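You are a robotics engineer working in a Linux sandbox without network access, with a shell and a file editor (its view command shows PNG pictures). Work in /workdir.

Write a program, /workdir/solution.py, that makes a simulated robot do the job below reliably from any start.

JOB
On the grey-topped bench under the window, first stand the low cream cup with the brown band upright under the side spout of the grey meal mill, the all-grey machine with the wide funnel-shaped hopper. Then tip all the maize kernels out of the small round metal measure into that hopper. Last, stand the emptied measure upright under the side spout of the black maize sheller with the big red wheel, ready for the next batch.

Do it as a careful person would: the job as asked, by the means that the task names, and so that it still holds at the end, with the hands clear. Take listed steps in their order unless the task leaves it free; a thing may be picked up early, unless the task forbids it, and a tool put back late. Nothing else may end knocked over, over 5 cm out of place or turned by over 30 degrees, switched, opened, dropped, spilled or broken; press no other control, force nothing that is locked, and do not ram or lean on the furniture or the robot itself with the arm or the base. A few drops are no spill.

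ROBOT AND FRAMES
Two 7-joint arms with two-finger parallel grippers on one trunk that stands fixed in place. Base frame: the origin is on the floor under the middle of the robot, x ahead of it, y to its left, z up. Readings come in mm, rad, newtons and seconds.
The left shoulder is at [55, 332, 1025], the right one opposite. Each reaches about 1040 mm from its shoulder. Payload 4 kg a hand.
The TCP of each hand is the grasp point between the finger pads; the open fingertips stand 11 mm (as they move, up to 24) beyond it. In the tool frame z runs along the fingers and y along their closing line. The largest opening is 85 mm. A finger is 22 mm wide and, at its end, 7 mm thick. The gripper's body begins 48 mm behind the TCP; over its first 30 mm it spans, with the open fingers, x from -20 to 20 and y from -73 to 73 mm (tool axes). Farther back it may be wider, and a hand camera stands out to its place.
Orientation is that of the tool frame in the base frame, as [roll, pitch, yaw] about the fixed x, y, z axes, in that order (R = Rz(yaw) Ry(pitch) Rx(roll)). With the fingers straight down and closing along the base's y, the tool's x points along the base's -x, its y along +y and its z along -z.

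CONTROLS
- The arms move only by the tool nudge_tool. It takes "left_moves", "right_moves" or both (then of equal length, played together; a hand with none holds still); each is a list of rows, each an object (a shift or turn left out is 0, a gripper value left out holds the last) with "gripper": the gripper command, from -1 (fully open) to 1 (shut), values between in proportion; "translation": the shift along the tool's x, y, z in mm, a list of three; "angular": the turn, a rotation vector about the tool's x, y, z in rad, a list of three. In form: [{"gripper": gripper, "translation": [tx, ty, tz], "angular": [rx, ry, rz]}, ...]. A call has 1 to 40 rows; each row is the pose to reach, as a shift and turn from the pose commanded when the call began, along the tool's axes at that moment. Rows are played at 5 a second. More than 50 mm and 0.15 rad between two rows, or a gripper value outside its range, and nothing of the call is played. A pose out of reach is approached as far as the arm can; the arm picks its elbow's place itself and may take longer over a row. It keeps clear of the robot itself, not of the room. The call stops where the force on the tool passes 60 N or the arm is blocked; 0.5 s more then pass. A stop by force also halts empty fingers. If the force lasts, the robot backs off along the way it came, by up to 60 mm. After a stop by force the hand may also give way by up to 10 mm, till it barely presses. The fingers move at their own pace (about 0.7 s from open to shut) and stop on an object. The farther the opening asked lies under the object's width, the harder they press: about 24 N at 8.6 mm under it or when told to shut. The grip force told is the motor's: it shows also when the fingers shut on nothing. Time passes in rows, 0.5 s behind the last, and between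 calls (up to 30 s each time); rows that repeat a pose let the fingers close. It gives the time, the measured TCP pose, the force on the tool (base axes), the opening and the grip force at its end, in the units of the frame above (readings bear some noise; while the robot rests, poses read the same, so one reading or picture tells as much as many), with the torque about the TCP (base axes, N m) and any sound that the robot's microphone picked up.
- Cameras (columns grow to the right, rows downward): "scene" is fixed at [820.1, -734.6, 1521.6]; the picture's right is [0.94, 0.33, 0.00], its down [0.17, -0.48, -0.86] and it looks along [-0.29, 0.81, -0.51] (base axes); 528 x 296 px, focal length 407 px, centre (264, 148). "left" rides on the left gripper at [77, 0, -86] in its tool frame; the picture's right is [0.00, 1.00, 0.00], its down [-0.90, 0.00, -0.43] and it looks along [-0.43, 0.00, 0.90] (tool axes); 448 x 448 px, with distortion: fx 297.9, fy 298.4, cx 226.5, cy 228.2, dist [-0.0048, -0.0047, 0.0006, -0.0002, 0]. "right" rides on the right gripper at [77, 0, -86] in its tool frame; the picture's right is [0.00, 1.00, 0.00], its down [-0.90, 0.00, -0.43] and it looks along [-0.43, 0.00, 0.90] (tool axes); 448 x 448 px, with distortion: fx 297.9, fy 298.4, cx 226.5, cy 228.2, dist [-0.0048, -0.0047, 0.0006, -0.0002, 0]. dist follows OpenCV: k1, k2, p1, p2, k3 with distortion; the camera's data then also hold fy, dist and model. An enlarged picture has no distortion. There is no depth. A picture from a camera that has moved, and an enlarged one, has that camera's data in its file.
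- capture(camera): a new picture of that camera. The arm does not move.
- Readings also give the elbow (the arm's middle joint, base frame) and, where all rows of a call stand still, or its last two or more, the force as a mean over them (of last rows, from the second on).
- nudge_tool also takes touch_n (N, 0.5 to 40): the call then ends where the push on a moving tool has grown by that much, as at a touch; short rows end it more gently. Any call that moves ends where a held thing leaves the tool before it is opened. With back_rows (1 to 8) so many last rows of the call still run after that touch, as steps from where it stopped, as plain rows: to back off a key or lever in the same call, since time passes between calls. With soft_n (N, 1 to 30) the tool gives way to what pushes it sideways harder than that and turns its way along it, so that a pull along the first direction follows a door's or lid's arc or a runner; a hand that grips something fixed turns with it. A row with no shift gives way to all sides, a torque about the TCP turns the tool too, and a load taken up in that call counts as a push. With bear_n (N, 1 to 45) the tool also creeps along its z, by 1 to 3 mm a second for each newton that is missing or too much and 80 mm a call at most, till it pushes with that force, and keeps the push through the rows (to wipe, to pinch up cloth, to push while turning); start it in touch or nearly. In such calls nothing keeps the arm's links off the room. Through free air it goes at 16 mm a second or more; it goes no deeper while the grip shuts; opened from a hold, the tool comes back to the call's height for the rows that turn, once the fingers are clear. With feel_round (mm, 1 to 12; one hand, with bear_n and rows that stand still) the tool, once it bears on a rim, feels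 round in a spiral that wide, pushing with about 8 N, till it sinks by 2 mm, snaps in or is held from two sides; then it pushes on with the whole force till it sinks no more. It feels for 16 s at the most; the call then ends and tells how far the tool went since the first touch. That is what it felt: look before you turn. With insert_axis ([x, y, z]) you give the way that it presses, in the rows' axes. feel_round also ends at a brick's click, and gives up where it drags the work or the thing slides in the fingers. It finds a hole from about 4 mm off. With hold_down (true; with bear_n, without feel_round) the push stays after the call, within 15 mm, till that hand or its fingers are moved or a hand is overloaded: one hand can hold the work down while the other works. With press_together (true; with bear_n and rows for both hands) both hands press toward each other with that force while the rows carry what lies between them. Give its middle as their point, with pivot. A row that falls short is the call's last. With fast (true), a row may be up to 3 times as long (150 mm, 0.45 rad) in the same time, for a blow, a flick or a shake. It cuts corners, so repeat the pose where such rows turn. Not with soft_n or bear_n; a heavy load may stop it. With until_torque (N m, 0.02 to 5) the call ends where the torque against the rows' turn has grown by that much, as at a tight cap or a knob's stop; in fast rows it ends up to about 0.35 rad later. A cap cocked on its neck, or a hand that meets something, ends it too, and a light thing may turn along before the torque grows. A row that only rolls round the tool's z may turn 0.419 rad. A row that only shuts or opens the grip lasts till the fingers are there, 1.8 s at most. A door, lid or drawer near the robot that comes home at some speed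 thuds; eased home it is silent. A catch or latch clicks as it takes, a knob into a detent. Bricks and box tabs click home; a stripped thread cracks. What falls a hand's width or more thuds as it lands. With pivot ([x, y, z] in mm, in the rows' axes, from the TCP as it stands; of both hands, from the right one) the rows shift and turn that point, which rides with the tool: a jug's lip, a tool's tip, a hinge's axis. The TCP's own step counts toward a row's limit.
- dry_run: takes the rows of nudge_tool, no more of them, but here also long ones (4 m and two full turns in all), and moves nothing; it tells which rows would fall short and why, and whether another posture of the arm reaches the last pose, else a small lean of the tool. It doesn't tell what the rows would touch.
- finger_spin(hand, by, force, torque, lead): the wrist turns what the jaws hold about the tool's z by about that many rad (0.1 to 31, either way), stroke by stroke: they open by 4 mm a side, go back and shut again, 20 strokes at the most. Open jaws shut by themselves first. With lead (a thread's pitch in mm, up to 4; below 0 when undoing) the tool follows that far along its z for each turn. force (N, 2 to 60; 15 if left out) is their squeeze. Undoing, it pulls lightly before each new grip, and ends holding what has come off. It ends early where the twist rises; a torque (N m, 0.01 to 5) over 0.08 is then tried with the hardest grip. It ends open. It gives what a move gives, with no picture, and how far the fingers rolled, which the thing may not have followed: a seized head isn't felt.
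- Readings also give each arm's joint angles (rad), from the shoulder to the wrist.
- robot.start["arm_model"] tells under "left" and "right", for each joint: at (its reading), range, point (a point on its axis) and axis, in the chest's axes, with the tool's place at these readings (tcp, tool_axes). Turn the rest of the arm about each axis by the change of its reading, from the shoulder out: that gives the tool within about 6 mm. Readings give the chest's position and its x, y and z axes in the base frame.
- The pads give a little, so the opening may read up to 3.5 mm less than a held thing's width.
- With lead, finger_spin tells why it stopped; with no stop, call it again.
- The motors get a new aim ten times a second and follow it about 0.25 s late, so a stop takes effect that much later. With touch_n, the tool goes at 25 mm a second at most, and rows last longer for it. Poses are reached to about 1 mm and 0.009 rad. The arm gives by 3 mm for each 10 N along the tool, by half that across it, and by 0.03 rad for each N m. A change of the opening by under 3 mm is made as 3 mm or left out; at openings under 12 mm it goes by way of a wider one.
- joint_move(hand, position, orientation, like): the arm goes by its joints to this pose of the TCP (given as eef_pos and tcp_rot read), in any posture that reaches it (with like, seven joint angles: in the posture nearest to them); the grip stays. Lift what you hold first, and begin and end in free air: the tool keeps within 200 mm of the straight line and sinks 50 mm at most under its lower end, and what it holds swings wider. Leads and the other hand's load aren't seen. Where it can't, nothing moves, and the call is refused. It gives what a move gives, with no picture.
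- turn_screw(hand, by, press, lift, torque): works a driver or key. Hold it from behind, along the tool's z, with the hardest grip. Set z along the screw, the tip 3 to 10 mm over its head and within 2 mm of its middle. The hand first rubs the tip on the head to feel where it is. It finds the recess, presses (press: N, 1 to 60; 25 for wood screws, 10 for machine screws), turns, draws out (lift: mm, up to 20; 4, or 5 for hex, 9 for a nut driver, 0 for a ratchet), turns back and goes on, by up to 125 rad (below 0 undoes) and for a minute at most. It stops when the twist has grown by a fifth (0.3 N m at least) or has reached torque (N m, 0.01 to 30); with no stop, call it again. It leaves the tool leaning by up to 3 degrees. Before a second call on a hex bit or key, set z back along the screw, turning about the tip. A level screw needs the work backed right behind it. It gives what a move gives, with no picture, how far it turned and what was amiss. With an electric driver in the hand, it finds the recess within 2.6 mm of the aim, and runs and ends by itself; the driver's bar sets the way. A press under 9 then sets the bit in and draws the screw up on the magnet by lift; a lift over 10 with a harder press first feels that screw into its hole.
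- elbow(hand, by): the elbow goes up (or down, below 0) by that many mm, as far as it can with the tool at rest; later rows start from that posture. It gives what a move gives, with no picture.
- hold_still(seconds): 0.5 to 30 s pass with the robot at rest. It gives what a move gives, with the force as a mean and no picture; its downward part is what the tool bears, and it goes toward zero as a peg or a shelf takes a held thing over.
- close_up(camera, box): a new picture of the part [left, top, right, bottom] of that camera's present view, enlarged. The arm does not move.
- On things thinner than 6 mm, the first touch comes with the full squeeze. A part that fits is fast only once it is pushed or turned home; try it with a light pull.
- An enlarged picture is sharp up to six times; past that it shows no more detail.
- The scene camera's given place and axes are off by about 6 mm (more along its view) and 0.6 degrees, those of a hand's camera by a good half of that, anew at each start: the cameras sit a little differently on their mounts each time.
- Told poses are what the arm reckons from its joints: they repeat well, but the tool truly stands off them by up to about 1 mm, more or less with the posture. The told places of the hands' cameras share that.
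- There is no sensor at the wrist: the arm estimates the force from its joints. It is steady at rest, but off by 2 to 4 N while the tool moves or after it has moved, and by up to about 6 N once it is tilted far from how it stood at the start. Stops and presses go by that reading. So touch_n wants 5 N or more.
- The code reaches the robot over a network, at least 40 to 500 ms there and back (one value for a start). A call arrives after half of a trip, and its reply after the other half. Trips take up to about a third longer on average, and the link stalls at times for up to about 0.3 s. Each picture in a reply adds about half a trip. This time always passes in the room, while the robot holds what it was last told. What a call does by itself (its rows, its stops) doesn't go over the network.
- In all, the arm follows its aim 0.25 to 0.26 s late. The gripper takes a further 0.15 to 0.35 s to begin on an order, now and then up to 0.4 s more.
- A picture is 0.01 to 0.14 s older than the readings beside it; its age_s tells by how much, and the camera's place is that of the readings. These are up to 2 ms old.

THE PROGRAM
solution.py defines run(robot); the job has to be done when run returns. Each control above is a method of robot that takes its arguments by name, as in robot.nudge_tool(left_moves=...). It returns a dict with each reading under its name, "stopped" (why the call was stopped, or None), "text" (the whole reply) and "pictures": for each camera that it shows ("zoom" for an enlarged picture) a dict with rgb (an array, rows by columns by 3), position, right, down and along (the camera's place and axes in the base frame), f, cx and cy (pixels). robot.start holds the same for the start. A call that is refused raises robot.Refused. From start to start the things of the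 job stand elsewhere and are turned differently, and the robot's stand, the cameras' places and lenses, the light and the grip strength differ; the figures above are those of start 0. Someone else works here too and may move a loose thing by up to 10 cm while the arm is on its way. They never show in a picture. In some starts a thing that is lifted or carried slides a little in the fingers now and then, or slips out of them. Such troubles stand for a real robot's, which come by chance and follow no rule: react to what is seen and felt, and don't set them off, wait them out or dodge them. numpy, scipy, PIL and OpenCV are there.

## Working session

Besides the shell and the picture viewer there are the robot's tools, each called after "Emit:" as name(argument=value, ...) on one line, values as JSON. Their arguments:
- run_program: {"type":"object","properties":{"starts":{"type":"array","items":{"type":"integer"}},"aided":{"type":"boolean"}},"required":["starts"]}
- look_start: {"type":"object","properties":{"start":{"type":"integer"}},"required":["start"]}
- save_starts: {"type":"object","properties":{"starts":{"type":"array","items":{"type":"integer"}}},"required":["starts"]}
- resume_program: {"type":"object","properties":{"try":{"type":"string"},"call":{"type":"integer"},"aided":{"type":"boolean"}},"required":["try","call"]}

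Start 0 reads:
time: 0.0
left_eef_pos: [373.4, 335.1, 1129.6]
left_tcp_rot: [-3.138, -0.002, -3.14]
left_contact_force: [0.0, 0.0, 0.0]
left_torque: [0.0, 0.0, 0.0]
left_grip_width: 85.2
left_finger_force: 0.0
left_joint angles: [-1.119, 0.606, -1.916, 1.567, 0.574, 1.766, 2.402]
left_elbow: [149.9, 547.0, 1374.1]
right_eef_pos: [373.7, -335.2, 1129.4]
right_tcp_rot: [-3.141, 0.002, -3.14]
right_contact_force: [0.0, 0.0, 0.0]
right_torque: [0.0, 0.0, 0.0]
right_grip_width: 85.2
right_finger_force: 0.0
right_joint angles: [-1.915, -0.384, -1.332, 1.569, -0.375, 1.662, -2.574]
right_elbow: [105.0, -172.9, 1413.0]
chest position: [0.2, -0.1, 1025.0]
chest axes: [[1.0, 0.0, 0.0], [0.0, 1.0, 0.0], [0.0, 0.0, 1.0]]
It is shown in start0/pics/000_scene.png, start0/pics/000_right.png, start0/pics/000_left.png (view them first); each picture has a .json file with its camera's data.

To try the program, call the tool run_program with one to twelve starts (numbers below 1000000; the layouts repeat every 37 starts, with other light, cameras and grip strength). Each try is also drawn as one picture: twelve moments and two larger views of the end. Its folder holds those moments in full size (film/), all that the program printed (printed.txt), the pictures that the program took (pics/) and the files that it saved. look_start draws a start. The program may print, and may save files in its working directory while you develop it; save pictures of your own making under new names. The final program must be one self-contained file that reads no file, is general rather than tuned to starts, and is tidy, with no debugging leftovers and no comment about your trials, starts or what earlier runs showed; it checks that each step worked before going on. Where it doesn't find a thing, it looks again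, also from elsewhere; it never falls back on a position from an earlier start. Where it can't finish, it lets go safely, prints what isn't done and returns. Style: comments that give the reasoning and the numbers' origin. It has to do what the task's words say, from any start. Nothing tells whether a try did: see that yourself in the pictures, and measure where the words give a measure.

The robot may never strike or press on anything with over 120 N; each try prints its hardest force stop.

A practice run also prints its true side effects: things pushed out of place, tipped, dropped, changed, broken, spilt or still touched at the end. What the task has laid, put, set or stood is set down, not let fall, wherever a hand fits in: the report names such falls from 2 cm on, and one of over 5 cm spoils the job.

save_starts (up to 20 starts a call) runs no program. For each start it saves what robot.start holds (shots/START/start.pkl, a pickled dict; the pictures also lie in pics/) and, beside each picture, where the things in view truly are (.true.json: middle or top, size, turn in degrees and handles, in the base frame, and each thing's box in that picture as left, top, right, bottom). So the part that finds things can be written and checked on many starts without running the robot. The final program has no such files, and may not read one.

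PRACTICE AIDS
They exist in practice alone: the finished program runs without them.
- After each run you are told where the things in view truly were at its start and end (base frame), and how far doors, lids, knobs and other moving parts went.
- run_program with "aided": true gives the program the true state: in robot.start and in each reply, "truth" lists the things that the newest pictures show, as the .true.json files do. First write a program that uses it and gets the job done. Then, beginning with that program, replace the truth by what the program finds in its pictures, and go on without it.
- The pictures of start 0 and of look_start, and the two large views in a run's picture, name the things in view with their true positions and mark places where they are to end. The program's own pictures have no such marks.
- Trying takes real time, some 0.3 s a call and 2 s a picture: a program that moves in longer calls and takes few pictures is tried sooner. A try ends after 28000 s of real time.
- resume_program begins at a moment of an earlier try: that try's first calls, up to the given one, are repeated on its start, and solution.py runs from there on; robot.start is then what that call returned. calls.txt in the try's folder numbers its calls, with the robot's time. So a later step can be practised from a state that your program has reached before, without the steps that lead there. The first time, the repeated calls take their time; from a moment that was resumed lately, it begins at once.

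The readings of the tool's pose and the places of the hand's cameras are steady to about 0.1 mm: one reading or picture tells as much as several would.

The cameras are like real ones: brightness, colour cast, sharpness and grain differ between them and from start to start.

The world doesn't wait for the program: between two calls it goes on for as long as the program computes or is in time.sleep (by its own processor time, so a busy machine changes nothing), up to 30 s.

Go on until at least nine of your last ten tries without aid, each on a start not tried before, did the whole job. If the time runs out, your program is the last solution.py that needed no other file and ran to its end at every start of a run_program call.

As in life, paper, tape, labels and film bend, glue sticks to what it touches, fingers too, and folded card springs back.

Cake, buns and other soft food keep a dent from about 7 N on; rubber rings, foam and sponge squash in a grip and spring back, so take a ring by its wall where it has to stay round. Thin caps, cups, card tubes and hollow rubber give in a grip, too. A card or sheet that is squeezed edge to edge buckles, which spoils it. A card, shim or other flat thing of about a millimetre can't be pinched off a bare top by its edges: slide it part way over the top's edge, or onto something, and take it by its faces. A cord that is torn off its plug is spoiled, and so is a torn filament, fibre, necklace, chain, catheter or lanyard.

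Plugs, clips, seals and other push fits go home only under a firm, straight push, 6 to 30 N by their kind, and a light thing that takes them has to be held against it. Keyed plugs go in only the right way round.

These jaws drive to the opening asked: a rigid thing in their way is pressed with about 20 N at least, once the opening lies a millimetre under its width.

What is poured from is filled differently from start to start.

```bash
cd /workdir; ls -laR . | head -50; cat start0/pics/*.json; nproc; python3 -c "import cv2, scipy, numpy; print(cv2.__version__, scipy.__version__, numpy.__version__)"
```

```text
.:
total 16
drwxr-xr-x  4 agent agent 4096 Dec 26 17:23 .
drwxr-xr-x 22 root  root  4096 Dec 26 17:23 ..
drwxr-xr-x  2 agent agent 4096 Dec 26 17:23 pics
drwxr-xr-x  3 agent agent 4096 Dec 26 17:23 start0

./pics:
total 8
drwxr-xr-x 2 agent agent 4096 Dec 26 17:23 .
drwxr-xr-x 4 agent agent 4096 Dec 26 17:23 ..

./start0:
total 12
drwxr-xr-x 3 agent agent 4096 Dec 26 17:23 .
drwxr-xr-x 4 agent agent 4096 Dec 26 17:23 ..
drwxr-xr-x 2 agent agent 4096 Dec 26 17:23 pics

./start0/pics:
total 836
drwxr-xr-x 2 agent agent   4096 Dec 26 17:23 .
drwxr-xr-x 3 agent agent   4096 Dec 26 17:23 ..
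-rw-r--r-- 1 agent agent    274 Jan  1  1970 000_left.json
-rw-r--r-- 1 agent agent 271500 Jan  1  1970 000_left.png
-rw-r--r-- 1 agent agent    276 Jan  1  1970 000_right.json
-rw-r--r-- 1 agent agent 272162 Jan  1  1970 000_right.png
-rw-r--r-- 1 agent agent    195 Jan  1  1970 000_scene.json
-rw-r--r-- 1 agent agent 283609 Jan  1  1970 000_scene.png
{"position": [297.0, 335.3, 1215.4], "right": [-0.001, 1.0, -0.0034], "down": [0.9026, 0.0024, 0.4304], "along": [0.4304, -0.0026, -0.9026], "f": 297.9, "cx": 226.5, "cy": 228.2, "fy": 298.4, "dist": [-0.0048, -0.0047, 0.0006, -0.0002, 0], "model": "radial", "age_s": 0.048}{"position": [296.8, -335.3, 1215.0], "right": [0.0006, 1.0, -0.0001], "down": [0.9017, -0.0006, 0.4325], "along": [0.4325, -0.0002, -0.9017], "f": 297.9, "cx": 226.5, "cy": 228.2, "fy": 298.4, "dist": [-0.0048, -0.0047, 0.0006, -0.0002, 0], "model": "radial", "age_s": 0.048}{"position": [820.1, -734.6, 1521.6], "right": [0.9429, 0.3332, 0.0], "down": [0.1714, -0.485, -0.8576], "along": [-0.2857, 0.8086, -0.5143], "f": 406.6, "cx": 264.0, "cy": 148.0, "age_s": 0.038}2
4.12.0 1.16.1 2.3.5
```

View /workdir/start0/pics/000_scene.png

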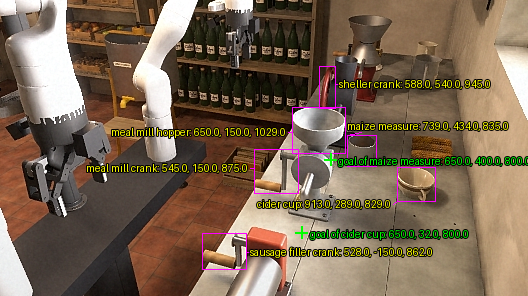

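View /workdir/start0/pics/000_right.png

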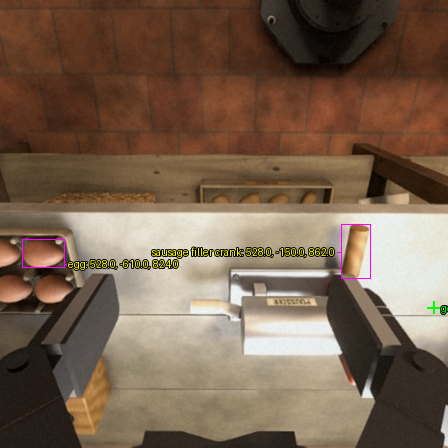

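View /workdir/start0/pics/000_left.png

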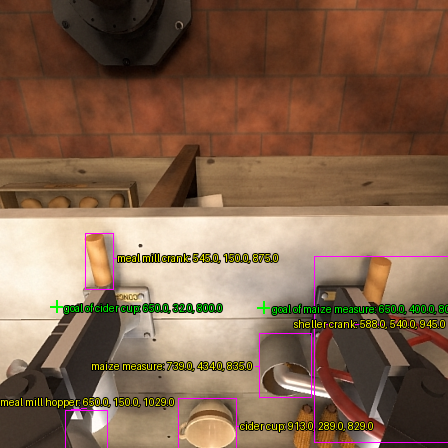

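Emit:
save_starts(starts=[0,1,2,3,4,5,6,7,8,9,10,11,12,13,14,15,16,17,18,19])

```text
shots/0: start.pkl, pics/000_scene.true.json, pics/000_right.true.json, pics/000_left.true.json
shots/1: start.pkl, pics/000_scene.true.json, pics/000_right.true.json, pics/000_left.true.json
shots/2: start.pkl, pics/000_scene.true.json, pics/000_right.true.json, pics/000_left.true.json
shots/3: start.pkl, pics/000_scene.true.json, pics/000_right.true.json, pics/000_left.true.json
shots/4: start.pkl, pics/000_scene.true.json, pics/000_right.true.json, pics/000_left.true.json
shots/5: start.pkl, pics/000_scene.true.json, pics/000_right.true.json, pics/000_left.true.json
shots/6: start.pkl, pics/000_scene.true.json, pics/000_right.true.json, pics/000_left.true.json
shots/7: start.pkl, pics/000_scene.true.json, pics/000_right.true.json, pics/000_left.true.json
shots/8: start.pkl, pics/000_scene.true.json, pics/000_right.true.json, pics/000_left.true.json
shots/9: start.pkl, pics/000_scene.true.json, pics/000_right.true.json, pics/000_left.true.json
shots/10: start.pkl, pics/000_scene.true.json, pics/000_right.true.json, pics/000_left.true.json
shots/11: start.pkl, pics/000_scene.true.json, pics/000_right.true.json, pics/000_left.true.json
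shots/12: start.pkl, pics/000_scene.true.json, pics/000_right.true.json, pics/000_left.true.json
shots/13: start.pkl, pics/000_scene.true.json, pics/000_right.true.json, pics/000_left.true.json
shots/14: start.pkl, pics/000_scene.true.json, pics/000_right.true.json, pics/000_left.true.json
shots/15: start.pkl, pics/000_scene.true.json, pics/000_right.true.json, pics/000_left.true.json
shots/16: start.pkl, pics/000_scene.true.json, pics/000_right.true.json, pics/000_left.true.json
shots/17: start.pkl, pics/000_scene.true.json, pics/000_right.true.json, pics/000_left.true.json
shots/18: start.pkl, pics/000_scene.true.json, pics/000_right.true.json, pics/000_left.true.json
shots/19: start.pkl, pics/000_scene.true.json, pics/000_right.true.json, pics/000_left.true.json
```

Emit:
look_start(start=1)

```text
time: 0.0
left_eef_pos: [373.6, 335.4, 1129.1]
left_tcp_rot: [-3.14, 0.0, 3.14]
left_contact_force: [0.0, 0.0, 0.0]
left_torque: [0.0, 0.0, 0.0]
left_grip_width: 85.3
left_finger_force: 0.0
left_joint angles: [1.435, 0.318, 1.918, 1.623, -0.3, 1.628, -2.658]
left_elbow: [92.2, 196.0, 1422.8]
right_eef_pos: [373.3, -335.3, 1129.1]
right_tcp_rot: [3.138, 0.002, 3.14]
right_contact_force: [0.0, 0.0, 0.0]
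right_torque: [0.0, 0.0, 0.0]
right_grip_width: 85.3
right_finger_force: 0.0
right_joint angles: [-1.916, -0.382, -1.332, 1.571, -0.377, 1.662, -2.576]
right_elbow: [104.9, -173.9, 1413.0]
chest position: [-0.0, -0.1, 1024.8]
chest axes: [[1.0, 0.0, 0.0], [0.0, 1.0, 0.0], [0.0, 0.0, 1.0]]
pictures: runs/002_start1/pics/000_scene.png, runs/002_start1/pics/000_right.png, runs/002_start1/pics/000_left.png
```

```bash
cd /workdir; ls shots/0 shots/0/pics; cat shots/0/pics/*.true.json; python3 -c "
import pickle
s=pickle.load(open('shots/0/start.pkl','rb'))
for k,v in s.items():
    if k=='pictures':
        for c,p in v.items(): print(c,{a:(b.shape if a=='rgb' else b) for a,b in p.items()})
    else: print(k,repr(v))
"
```

```text
shots/0:
pics
start.pkl

shots/0/pics:
000_left.json
000_left.png
000_left.true.json
000_right.json
000_right.png
000_right.true.json
000_scene.json
000_scene.png
000_scene.true.json
{"time_s": 0.0, "things": [{"name": "cider cup", "centre": [913.0, 289.0, 829.0], "size": [125.0, 95.0, 59.0], "yaw": -67.0, "tilt": 0, "foot_top_z": [800.0, 859.0], "box": [178, 398, 236, 449]}, {"name": "meal mill cup spot", "top": [650.0, 32.0, 800.0], "size": [70.0, 70.0], "yaw": -90.0}, {"name": "maize measure", "centre": [739.0, 434.0, 835.0], "size": [84.0, 80.0, 70.0], "yaw": 61.0, "tilt": 0, "foot_top_z": [800.0, 870.0], "box": [259, 333, 311, 397]}, {"name": "meal mill hopper", "centre": [650.0, 150.0, 1029.0], "size": [128.0, 128.0, 85.0], "yaw": -90.0, "tilt": 0, "foot_top_z": [986.0, 1071.0], "box": [65, 410, 107, 459]}, {"name": "sheller cup spot", "top": [650.0, 400.0, 800.0], "size": [70.0, 70.0], "yaw": -90.0}, {"name": "sheller crank", "centre": [588.0, 540.0, 945.0], "handles": [[537.0, 540.0, 875.0]], "moves": "turns", "axis": [1.0, 0.0, 0.0], "pivot":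 [609.0, 540.0, 965.0], "now": -0.0, "shut_open": [0.0, 360.0], "box": [314, 256, 456, 442]}, {"name": "meal mill crank", "centre": [545.0, 150.0, 875.0], "handles": [[517.0, 150.0, 840.0]], "moves": "turns", "axis": [1.0, 0.0, 0.0], "pivot": [609.0, 150.0, 950.0], "now": 0.0, "shut_open": [0.0, 360.0], "box": [85, 233, 113, 289]}, {"name": "sausage filler crank", "centre": [528.0, -150.0, 862.0], "handles": [[507.0, -150.0, 845.0]], "moves": "turns", "axis": [1.0, 0.0, 0.0], "pivot": [579.0, -150.0, 915.0], "now": 0.0, "shut_open": [0.0, 360.0]}, {"name": "egg", "centre": [528.0, -610.0, 824.0], "size": [43.0, 43.0, 57.0], "yaw": -13.0, "tilt": 94, "foot_top_z": [793.0, 854.0]}]}{"time_s": 0.0, "things": [{"name": "cider cup", "centre": [913.0, 289.0, 829.0], "size": [125.0, 95.0, 59.0], "yaw": -67.0, "tilt": 0, "foot_top_z": [800.0, 859.0]}, {"name": "meal mill cup spot", "top": [650.0, 32.0, 800.0], "size": [70.0, 70.0], "yaw": -90.0}, {"name": "maize measure", "centre": [739.0, 434.0, 835.0], "size": [84.0, 80.0, 70.0], "yaw": 61.0, "tilt": 0, "foot_top_z": [800.0, 870.0]}, {"name": "meal mill hopper", "centre": [650.0, 150.0, 1029.0], "size": [128.0, 128.0, 85.0], "yaw": -90.0, "tilt": 0, "foot_top_z": [986.0, 1071.0]}, {"name": "sheller cup spot", "top": [650.0, 400.0, 800.0], "size": [70.0, 70.0], "yaw": -90.0}, {"name": "sheller crank", "centre": [588.0, 540.0, 945.0], "handles": [[537.0, 540.0, 875.0]], "moves": "turns", "axis": [1.0, 0.0, 0.0], "pivot": [609.0, 540.0, 965.0], "now": -0.0, "shut_open": [0.0, 360.0]}, {"name": "meal mill crank", "centre": [545.0, 150.0, 875.0], "handles": [[517.0, 150.0, 840.0]], "moves": "turns", "axis": [1.0, 0.0, 0.0], "pivot": [609.0, 150.0, 950.0], "now": 0.0, "shut_open": [0.0, 360.0]}, {"name": "sausage filler crank", "centre":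 [528.0, -150.0, 862.0], "handles": [[507.0, -150.0, 845.0]], "moves": "turns", "axis": [1.0, 0.0, 0.0], "pivot": [579.0, -150.0, 915.0], "now": 0.0, "shut_open": [0.0, 360.0], "box": [341, 224, 370, 278]}, {"name": "egg", "centre": [528.0, -610.0, 824.0], "size": [43.0, 43.0, 57.0], "yaw": -13.0, "tilt": 94, "foot_top_z": [793.0, 854.0], "box": [22, 239, 64, 267]}]}{"time_s": 0.0, "things": [{"name": "cider cup", "centre": [913.0, 289.0, 829.0], "size": [125.0, 95.0, 59.0], "yaw": -67.0, "tilt": 0, "foot_top_z": [800.0, 859.0], "box": [397, 167, 435, 201]}, {"name": "meal mill cup spot", "top": [650.0, 32.0, 800.0], "size": [70.0, 70.0], "yaw": -90.0}, {"name": "maize measure", "centre": [739.0, 434.0, 835.0], "size": [84.0, 80.0, 70.0], "yaw": 61.0, "tilt": 0, "foot_top_z": [800.0, 870.0], "box": [347, 135, 376, 166]}, {"name": "meal mill hopper", "centre": [650.0, 150.0, 1029.0], "size": [128.0, 128.0, 85.0], "yaw": -90.0, "tilt": 0, "foot_top_z": [986.0, 1071.0], "box": [292, 107, 345, 153]}, {"name": "sheller cup spot", "top": [650.0, 400.0, 800.0], "size": [70.0, 70.0], "yaw": -90.0}, {"name": "sheller crank", "centre": [588.0, 540.0, 945.0], "handles": [[537.0, 540.0, 875.0]], "moves": "turns", "axis": [1.0, 0.0, 0.0], "pivot": [609.0, 540.0, 965.0], "now": -0.0, "shut_open": [0.0, 360.0], "box": [319, 66, 335, 108]}, {"name": "meal mill crank", "centre": [545.0, 150.0, 875.0], "handles": [[517.0, 150.0, 840.0]], "moves": "turns", "axis": [1.0, 0.0, 0.0], "pivot": [609.0, 150.0, 950.0], "now": 0.0, "shut_open": [0.0, 360.0], "box": [254, 149, 298, 193]}, {"name": "sausage filler crank", "centre": [528.0, -150.0, 862.0], "handles": [[507.0, -150.0, 845.0]], "moves": "turns", "axis": [1.0, 0.0, 0.0], "pivot": [579.0, -150.0, 915.0], "now": 0.0, "shut_open": [0.0, 360.0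], "box": [202, 233, 246, 269]}, {"name": "egg", "centre": [528.0, -610.0, 824.0], "size": [43.0, 43.0, 57.0], "yaw": -13.0, "tilt": 94, "foot_top_z": [793.0, 854.0]}]}stopped None
text 'time: 0.0\nleft_eef_pos: [373.4, 335.1, 1129.6]\nleft_tcp_rot: [-3.138, -0.002, -3.14]\nleft_contact_force: [0.0, 0.0, 0.0]\nleft_torque: [0.0, 0.0, 0.0]\nleft_grip_width: 85.2\nleft_finger_force: 0.0\nleft_joint angles: [-1.119, 0.606, -1.916, 1.567, 0.574, 1.766, 2.402]\nleft_elbow: [149.9, 547.0, 1374.1]\nright_eef_pos: [373.7, -335.2, 1129.4]\nright_tcp_rot: [-3.141, 0.002, -3.14]\nright_contact_force: [0.0, 0.0, 0.0]\nright_torque: [0.0, 0.0, 0.0]\nright_grip_width: 85.2\nright_finger_force: 0.0\nright_joint angles: [-1.915, -0.384, -1.332, 1.569, -0.375, 1.662, -2.574]\nright_elbow: [105.0, -172.9, 1413.0]\nchest position: [0.2, -0.1, 1025.0]\nchest axes: [[1.0, 0.0, 0.0], [0.0, 1.0, 0.0], [0.0, 0.0, 1.0]]'
time 0.0
left_eef_pos [373.4, 335.1, 1129.6]
left_tcp_rot [-3.138, -0.002, -3.14]
left_contact_force [0.0, 0.0, 0.0]
left_torque [0.0, 0.0, 0.0]
left_grip_width 85.2
left_finger_force 0.0
left_joint angles [-1.119, 0.606, -1.916, 1.567, 0.574, 1.766, 2.402]
left_elbow [149.9, 547.0, 1374.1]
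right_eef_pos [373.7, -335.2, 1129.4]
right_tcp_rot [-3.141, 0.002, -3.14]
right_contact_force [0.0, 0.0, 0.0]
right_torque [0.0, 0.0, 0.0]
right_grip_width 85.2
right_finger_force 0.0
right_joint angles [-1.915, -0.384, -1.332, 1.569, -0.375, 1.662, -2.574]
right_elbow [105.0, -172.9, 1413.0]
chest position [0.2, -0.1, 1025.0]
chest axes [[1.0, 0.0, 0.0], [0.0, 1.0, 0.0], [0.0, 0.0, 1.0]]
scene {'position': array([ 820.1, -734.6, 1521.6]), 'right': array([0.9429, 0.3332, 0.    ]), 'down': array([ 0.1714, -0.485 , -0.8576]), 'along': array([-0.2857,  0.8086, -0.5143]), 'f': 406.6, 'cx': 264.0, 'cy': 148.0, 'age_s': 0.038, 'rgb': (296, 528, 3)}
right {'position': array([ 296.8, -335.3, 1215. ]), 'right': array([ 6.e-04,  1.e+00, -1.e-04]), 'down': array([ 9.017e-01, -6.000e-04,  4.325e-01]), 'along': array([ 4.325e-01, -2.000e-04, -9.017e-01]), 'f': 297.9, 'cx': 226.5, 'cy': 228.2, 'fy': 298.4, 'dist': array([-0.0048, -0.0047,  0.0006, -0.0002,  0.    ]), 'model': 'radial', 'age_s': 0.048, 'rgb': (448, 448, 3)}
left {'position': array([ 297. ,  335.3, 1215.4]), 'right': array([-0.001 ,  1.    , -0.0034]), 'down': array([0.9026, 0.0024, 0.4304]), 'along': array([ 0.4304, -0.0026, -0.9026]), 'f': 297.9, 'cx': 226.5, 'cy': 228.2, 'fy': 298.4, 'dist': array([-0.0048, -0.0047,  0.0006, -0.0002,  0.    ]), 'model': 'radial', 'age_s': 0.048, 'rgb': (448, 448, 3)}
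arm_model {'left': {'at': [-1.11841, 0.60633, -1.9162, 1.56696, 0.57491, 1.76645, 2.4007], 'range': [[-3.05433, 3.05433], [-2.19911, 2.19911], [-3.05433, 3.05433], [0.03491, 2.53073], [-3.05433, 3.05433], [-2.04204, 2.04204], [-3.05433, 3.05433]], 'point': [[60.0, 330.0, -128.4], [55.2, 332.3, 0.0], [101.8, 443.0, 172.9], [150.1, 547.3, 349.2], [297.3, 406.3, 393.5], [374.0, 336.4, 414.3], [373.7, 335.6, 246.8]], 'axis': [[0.0, 0.0, -1.0], [-0.8994, 0.4371, 0.0], [0.2491, 0.5125, 0.8217], [0.6425, 0.5474, -0.5362], [0.7256, -0.6595, 0.1962], [0.6731, 0.7395, -0.0036], [-0.0011, -0.0039, -1.0]], 'slides': [False, False, False, False, False, False, False], 'tcp': [373.6, 335.0, 104.8], 'tool_axes': [[-1.0, -0.0024, 0.0011], [-0.0024, 1.0, -0.0039], [-0.0011, -0.0039, -1.0]]}, 'right': {'at': [-1.91445, -0.3845, -1.33116, 1.56835, -0.37455, 1.66086, -2.57506], 'range': [[-3.05433, 3.05433], [-2.19911, 2.19911], [-3.05433, 3.05433], [0.03491, 2.53073], [-3.05433, 3.05433], [-2.04204, 2.04204], [-3.05433, 3.05433]], 'point': [[60.0, -330.0, -128.4], [54.9, -328.2, 0.0], [75.5, -251.8, 195.0], [105.5, -172.6, 387.7], [284.1, -278.9, 404.4], [373.2, -335.3, 414.1], [373.5, -335.3, 246.7]], 'axis': [[0.0, 0.0, 1.0], [0.9415, -0.337, 0.0], [-0.1264, -0.3531, -0.927], [0.527, 0.7678, -0.3643], [-0.8408, 0.5337, -0.0914], [0.5359, 0.8443, 0.0], [-0.0012, 0.0007, 1.0]], 'slides': [False, False, False, False, False, False, False], 'tcp': [373.7, -335.4, 104.6], 'tool_axes': [[-1.0, -0.001, -0.0012], [-0.001, 1.0, -0.0007], [0.0012, -0.0007, -1.0]]}}
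```

Emit:
save_starts(starts=[20,21,22,23,24,25,26,27,28,29,30,31,32,33,34,35,36])

```text
shots/20: start.pkl, pics/000_scene.true.json, pics/000_right.true.json, pics/000_left.true.json
shots/21: start.pkl, pics/000_scene.true.json, pics/000_right.true.json, pics/000_left.true.json
shots/22: start.pkl, pics/000_scene.true.json, pics/000_right.true.json, pics/000_left.true.json
shots/23: start.pkl, pics/000_scene.true.json, pics/000_right.true.json, pics/000_left.true.json
shots/24: start.pkl, pics/000_scene.true.json, pics/000_right.true.json, pics/000_left.true.json
shots/25: start.pkl, pics/000_scene.true.json, pics/000_right.true.json, pics/000_left.true.json
shots/26: start.pkl, pics/000_scene.true.json, pics/000_right.true.json, pics/000_left.true.json
shots/27: start.pkl, pics/000_scene.true.json, pics/000_right.true.json, pics/000_left.true.json
shots/28: start.pkl, pics/000_scene.true.json, pics/000_right.true.json, pics/000_left.true.json
shots/29: start.pkl, pics/000_scene.true.json, pics/000_right.true.json, pics/000_left.true.json
shots/30: start.pkl, pics/000_scene.true.json, pics/000_right.true.json, pics/000_left.true.json
shots/31: start.pkl, pics/000_scene.true.json, pics/000_right.true.json, pics/000_left.true.json
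shots/32: start.pkl, pics/000_scene.true.json, pics/000_right.true.json, pics/000_left.true.json
shots/33: start.pkl, pics/000_scene.true.json, pics/000_right.true.json, pics/000_left.true.json
shots/34: start.pkl, pics/000_scene.true.json, pics/000_right.true.json, pics/000_left.true.json
shots/35: start.pkl, pics/000_scene.true.json, pics/000_right.true.json, pics/000_left.true.json
shots/36: start.pkl, pics/000_scene.true.json, pics/000_right.true.json, pics/000_left.true.json
```

```bash
cd /workdir; mkdir -p dev; cat > dev/tab.py <<'E'
import json,pickle,glob
import numpy as np
for s in range(37):
    T={}
    for c in ['left','right','scene']:
        for t in json.load(open(f'shots/{s}/pics/000_{c}.true.json'))['things']:
            T.setdefault(t['name'],t)
    st=pickle.load(open(f'shots/{s}/start.pkl','rb'))
    def f(n):
        t=T.get(n)
        if not t: return '-'
        return f"{[int(v) for v in t.get('centre',t.get('top'))]} {int(t.get('yaw',0))}"
    print(s,'cup',f('cider cup'),T['cider cup']['size'],'meas',f('maize measure'),T['maize measure']['size'],'hop',f('meal mill hopper'),'spot',f('meal mill cup spot'),'sh',f('sheller cup spot'), 'cam',st['pictures']['scene']['position'],st['pictures']['scene']['f'])
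E
python3 dev/tab.py
python3 - <<'E'
import cv2,numpy as np
ims=[cv2.imread(f'/workdir/shots/{s}/pics/000_scene.png') for s in range(12)]
cv2.imwrite('/workdir/dev/m.png',np.vstack([np.hstack(ims[i:i+3]) for i in range(0,12,3)]))
E
```

```text
0 cup [913, 289, 829] -67 [125.0, 95.0, 59.0] meas [739, 434, 835] 61 [84.0, 80.0, 70.0] hop [650, 150, 1029] -90 spot [650, 32, 800] -90 sh [650, 400, 800] -90 cam [ 820.1 -734.6 1521.6] 406.6
1 cup [856, 285, 829] 76 [125.0, 95.0, 59.0] meas [726, 395, 835] 82 [84.0, 80.0, 70.0] hop [650, 150, 1029] -90 spot [650, 32, 800] -90 sh [650, 400, 800] -90 cam [ 880.7  760.1 1572.3] 312.0
2 cup [706, -3, 829] 141 [125.0, 95.0, 59.0] meas [917, -9, 835] -123 [84.0, 80.0, 70.0] hop [650, -150, 1029] -90 spot [650, -268, 800] -90 sh [650, 100, 800] -90 cam [ 987.1 -515.9 1690.8] 330.1
3 cup [874, -539, 829] -9 [125.0, 95.0, 59.0] meas [806, -273, 835] 101 [84.0, 80.0, 70.0] hop [566, -354, 1029] -135 spot [482, -437, 800] -135 sh [742, -177, 800] -135 cam [ 306.9  397.2 1814.9] 406.6
4 cup [853, -574, 829] 5 [125.0, 95.0, 59.0] meas [790, -274, 835] -28 [84.0, 80.0, 70.0] hop [566, -354, 1029] -135 spot [482, -437, 800] -135 sh [742, -177, 800] -135 cam [ 543.9  529.8 1735.2] 406.6
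5 cup [976, 135, 829] 169 [125.0, 95.0, 59.0] meas [807, 168, 835] 94 [84.0, 80.0, 70.0] hop [750, -50, 1029] -90 spot [750, -168, 800] -90 sh [750, 200, 800] -90 cam [1221.9 -519.7 1593.3] 380.9
6 cup [821, -499, 829] -24 [125.0, 95.0, 59.0] meas [816, -287, 835] 68 [84.0, 80.0, 70.0] hop [566, -354, 1029] -135 spot [482, -437, 800] -135 sh [742, -177, 800] -135 cam [ 481.8  938.5 1760.5] 406.6
7 cup [800, 247, 829] -107 [125.0, 95.0, 59.0] meas [789, 439, 835] -61 [84.0, 80.0, 70.0] hop [650, 50, 1029] -90 spot [650, -68, 800] -90 sh [650, 300, 800] -90 cam [ 749.1 -704.7 1513. ] 406.6
8 cup [794, 240, 829] 144 [125.0, 95.0, 59.0] meas [955, 186, 835] 69 [84.0, 80.0, 70.0] hop [700, 0, 1029] -90 spot [700, -118, 800] -90 sh [700, 250, 800] -90 cam [ 991.1 -842.2 1913.2] 406.6
9 cup [763, 60, 829] -40 [125.0, 95.0, 59.0] meas [967, 88, 835] -71 [84.0, 80.0, 70.0] hop [650, -50, 1029] -90 spot [650, -168, 800] -90 sh [650, 200, 800] -90 cam [ 963.7 -504.1 1737.6] 368.4
10 cup [948, -52, 829] -170 [125.0, 95.0, 59.0] meas [785, 6, 835] -102 [84.0, 80.0, 70.0] hop [650, -150, 1029] -90 spot [650, -268, 800] -90 sh [650, 100, 800] -90 cam [1105.4 -491.1 1677.2] 300.7
11 cup [824, -463, 829] 138 [125.0, 95.0, 59.0] meas [887, -328, 835] -150 [84.0, 80.0, 70.0] hop [566, -354, 1029] -135 spot [482, -437, 800] -135 sh [742, -177, 800] -135 cam [1032.7 -494.8 1817.8] 270.0
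12 cup [777, 306, 829] 143 [125.0, 95.0, 59.0] meas [812, 487, 835] -103 [84.0, 80.0, 70.0] hop [650, 50, 1029] -90 spot [650, -68, 800] -90 sh [650, 300, 800] -90 cam [ 991.  -464.6 1686.6] 401.7
13 cup [441, 702, 829] 132 [125.0, 95.0, 59.0] meas [669, 815, 835] -169 [84.0, 80.0, 70.0] hop [495, 495, 1029] -45 spot [578, 412, 800] -45 sh [318, 672, 800] -45 cam [1235.1  -37.  1749.3] 346.5
14 cup [663, -511, 829] 113 [125.0, 95.0, 59.0] meas [803, -565, 835] 141 [84.0, 80.0, 70.0] hop [495, -424, 1029] -135 spot [412, -508, 800] -135 sh [672, -247, 800] -135 cam [ 420.5  569.4 1675.7] 406.6
15 cup [777, -484, 829] 174 [125.0, 95.0, 59.0] meas [817, -315, 835] -89 [84.0, 80.0, 70.0] hop [566, -354, 1029] -135 spot [482, -437, 800] -135 sh [742, -177, 800] -135 cam [ 309.9  487.2 1719.1] 406.6
16 cup [888, 151, 829] 57 [125.0, 95.0, 59.0] meas [709, 305, 835] -166 [84.0, 80.0, 70.0] hop [650, 50, 1029] -90 spot [650, -68, 800] -90 sh [650, 300, 800] -90 cam [1093.5 -413.8 1698. ] 365.5
17 cup [772, 29, 829] -25 [125.0, 95.0, 59.0] meas [940, 42, 835] 142 [84.0, 80.0, 70.0] hop [650, -150, 1029] -90 spot [650, -268, 800] -90 sh [650, 100, 800] -90 cam [ 946.9 -542.1 1703. ] 324.2
18 cup [829, -546, 829] -119 [125.0, 95.0, 59.0] meas [827, -293, 835] -111 [84.0, 80.0, 70.0] hop [566, -354, 1029] -135 spot [482, -437, 800] -135 sh [742, -177, 800] -135 cam [  481.6 -1018.7  1653.6] 406.6
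19 cup [772, -483, 829] 132 [125.0, 95.0, 59.0] meas [833, -281, 835] -173 [84.0, 80.0, 70.0] hop [566, -354, 1029] -135 spot [482, -437, 800] -135 sh [742, -177, 800] -135 cam [ 465.6 -915.8 1687.7] 406.6
20 cup [998, -29, 829] 180 [125.0, 95.0, 59.0] meas [724, 17, 835] 111 [84.0, 80.0, 70.0] hop [650, -150, 1029] -90 spot [650, -268, 800] -90 sh [650, 100, 800] -90 cam [ 830.8 -574.5 1744.3] 319.7
21 cup [759, 96, 829] 18 [125.0, 95.0, 59.0] meas [809, 338, 835] -65 [84.0, 80.0, 70.0] hop [650, -50, 1029] -90 spot [650, -168, 800] -90 sh [650, 200, 800] -90 cam [1089.9 -492.6 1569.9] 374.3
22 cup [548, 831, 829] 79 [125.0, 95.0, 59.0] meas [383, 717, 835] 53 [84.0, 80.0, 70.0] hop [354, 566, 1029] -45 spot [437, 482, 800] -45 sh [177, 742, 800] -45 cam [-543.1  377.8 1658.7] 406.6
23 cup [1006, -58, 829] 70 [125.0, 95.0, 59.0] meas [828, 2, 835] -99 [84.0, 80.0, 70.0] hop [700, -200, 1029] -90 spot [700, -318, 800] -90 sh [700, 50, 800] -90 cam [ 829.9 -790.5 1537.5] 326.4
24 cup [963, 153, 829] 83 [125.0, 95.0, 59.0] meas [769, 202, 835] 8 [84.0, 80.0, 70.0] hop [650, -50, 1029] -90 spot [650, -168, 800] -90 sh [650, 200, 800] -90 cam [1030.5 -512.3 1702.8] 378.9
25 cup [531, 626, 829] 5 [125.0, 95.0, 59.0] meas [298, 844, 835] 36 [84.0, 80.0, 70.0] hop [495, 495, 1029] -45 spot [578, 412, 800] -45 sh [318, 672, 800] -45 cam [ 890.3  647.5 1895.9] 342.6
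26 cup [746, 71, 829] 167 [125.0, 95.0, 59.0] meas [824, 297, 835] -123 [84.0, 80.0, 70.0] hop [650, -50, 1029] -90 spot [650, -168, 800] -90 sh [650, 200, 800] -90 cam [ 998.3 -493.7 1641.2] 357.9
27 cup [468, -837, 829] -3 [125.0, 95.0, 59.0] meas [256, -889, 835] 65 [84.0, 80.0, 70.0] hop [200, -700, 1029] 180 spot [82, -700, 800] 180 sh [450, -700, 800] 180 cam [ -320.3 -1034.5  1598.7] 406.6
28 cup [548, 701, 829] -179 [125.0, 95.0, 59.0] meas [508, 880, 835] 35 [84.0, 80.0, 70.0] hop [424, 495, 1029] -45 spot [508, 412, 800] -45 sh [247, 672, 800] -45 cam [ 987.  -404.8 1644.3] 406.6
29 cup [994, 27, 829] -2 [125.0, 95.0, 59.0] meas [811, 66, 835] 104 [84.0, 80.0, 70.0] hop [700, -100, 1029] -90 spot [700, -218, 800] -90 sh [700, 150, 800] -90 cam [1139.8 -440.  1721.6] 312.7
30 cup [485, 637, 829] 7 [125.0, 95.0, 59.0] meas [252, 847, 835] -116 [84.0, 80.0, 70.0] hop [424, 495, 1029] -45 spot [508, 412, 800] -45 sh [247, 672, 800] -45 cam [-367.8  880.1 1640.9] 355.1
31 cup [789, 139, 829] -58 [125.0, 95.0, 59.0] meas [986, 167, 835] -118 [84.0, 80.0, 70.0] hop [700, 0, 1029] -90 spot [700, -118, 800] -90 sh [700, 250, 800] -90 cam [1008.7 -484.6 1747.4] 379.7
32 cup [1004, 191, 829] -50 [125.0, 95.0, 59.0] meas [781, 88, 835] 27 [84.0, 80.0, 70.0] hop [650, -50, 1029] -90 spot [650, -168, 800] -90 sh [650, 200, 800] -90 cam [ 981.1 -500.6 1772. ] 376.5
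33 cup [665, 655, 829] -52 [125.0, 95.0, 59.0] meas [383, 865, 835] -116 [84.0, 80.0, 70.0] hop [566, 495, 1029] -45 spot [649, 412, 800] -45 sh [389, 672, 800] -45 cam [1017.7  587.1 1892.9] 341.8
34 cup [393, 770, 829] -60 [125.0, 95.0, 59.0] meas [519, 840, 835] -11 [84.0, 80.0, 70.0] hop [424, 566, 1029] -45 spot [508, 482, 800] -45 sh [247, 742, 800] -45 cam [-820.4  607.  1763.1] 406.6
35 cup [710, 67, 829] -129 [125.0, 95.0, 59.0] meas [814, 386, 835] -145 [84.0, 80.0, 70.0] hop [650, -50, 1029] -90 spot [650, -168, 800] -90 sh [650, 200, 800] -90 cam [1105.3 -497.2 1568.8] 379.1
36 cup [622, 651, 829] -9 [125.0, 95.0, 59.0] meas [425, 827, 835] -126 [84.0, 80.0, 70.0] hop [566, 495, 1029] -45 spot [649, 412, 800] -45 sh [389, 672, 800] -45 cam [ 700.1 -462.8 1734.9] 301.2
```

View /workdir/dev/m.png

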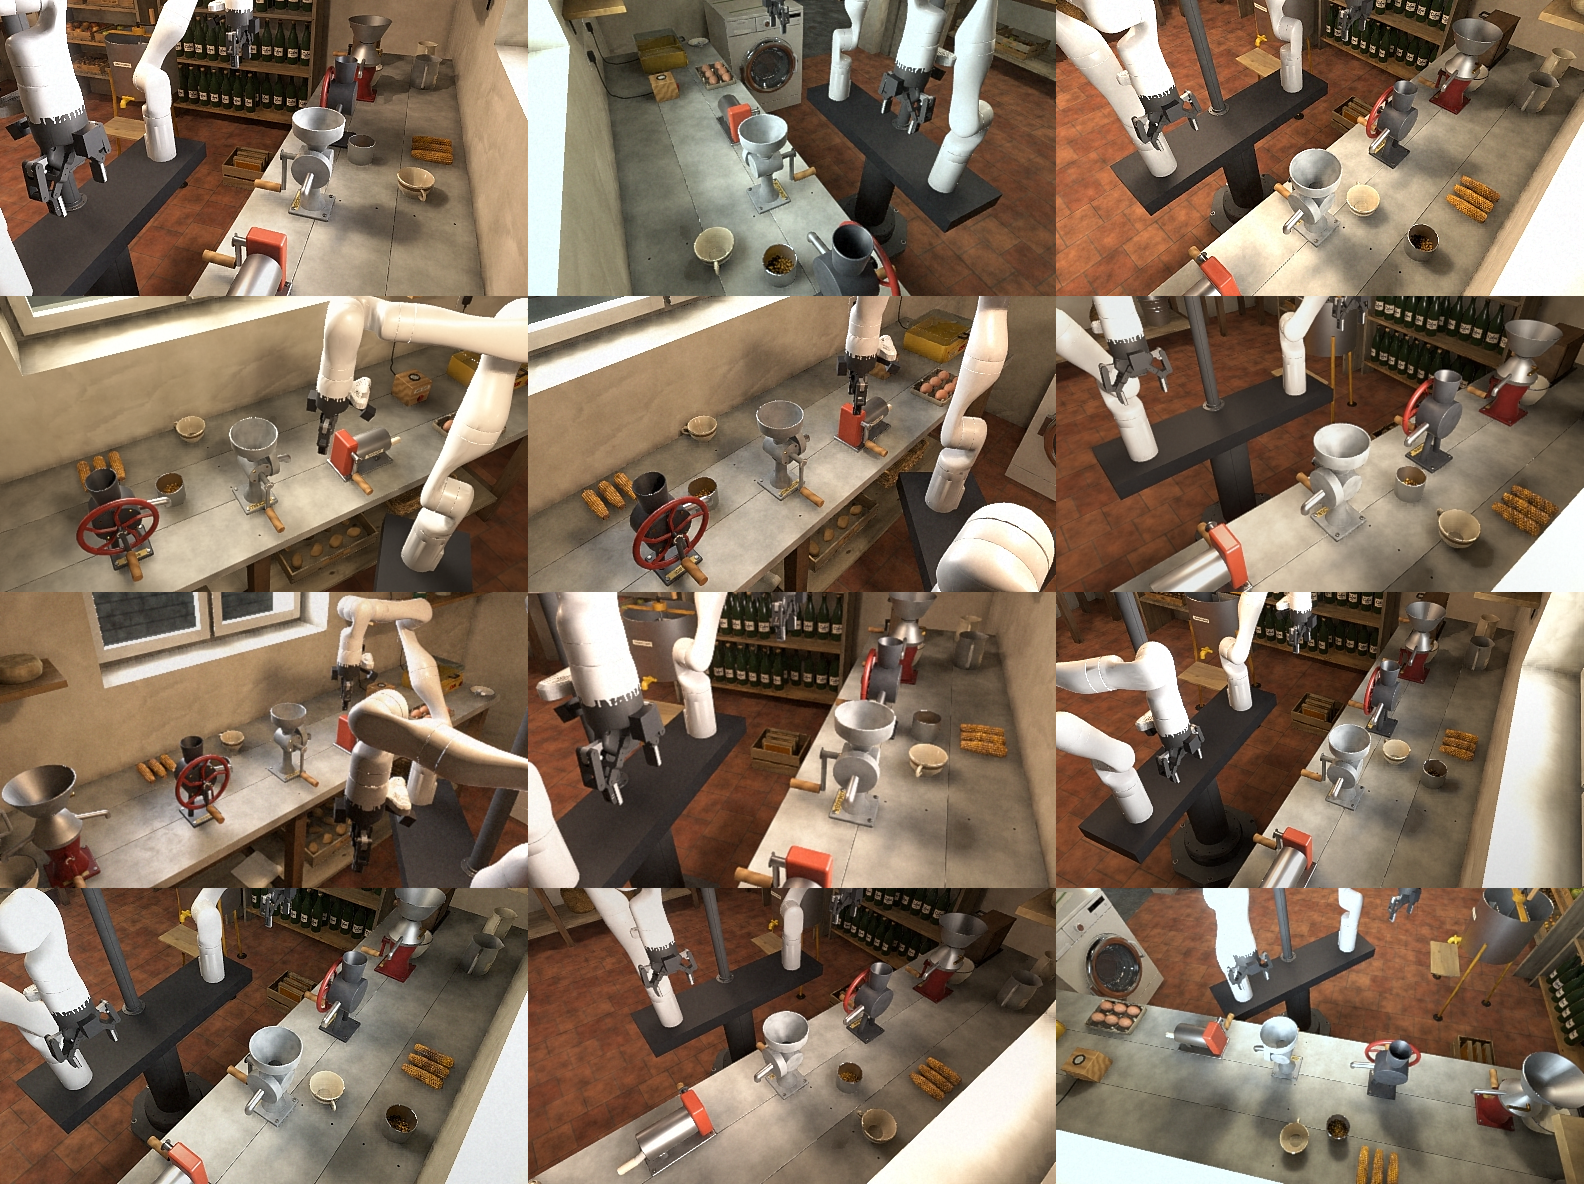

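```bash
cd /workdir; python3 - <<'E'
import cv2,numpy as np
ims=[cv2.imread(f'/workdir/shots/{s}/pics/000_scene.png') for s in range(12,37)]
for i,im in enumerate(ims): cv2.putText(im,str(i+12),(5,20),0,0.7,(0,255,0),2)
cv2.imwrite('/workdir/dev/m.png',np.vstack([np.hstack(ims[i:i+3]) for i in range(0,12,3)]))
ims+= [ims[0]*0]*2
cv2.imwrite('/workdir/dev/m2.png',np.vstack([np.hstack(ims[i:i+3]) for i in range(12,27,3)]))
E
```

```text
(no output)
```

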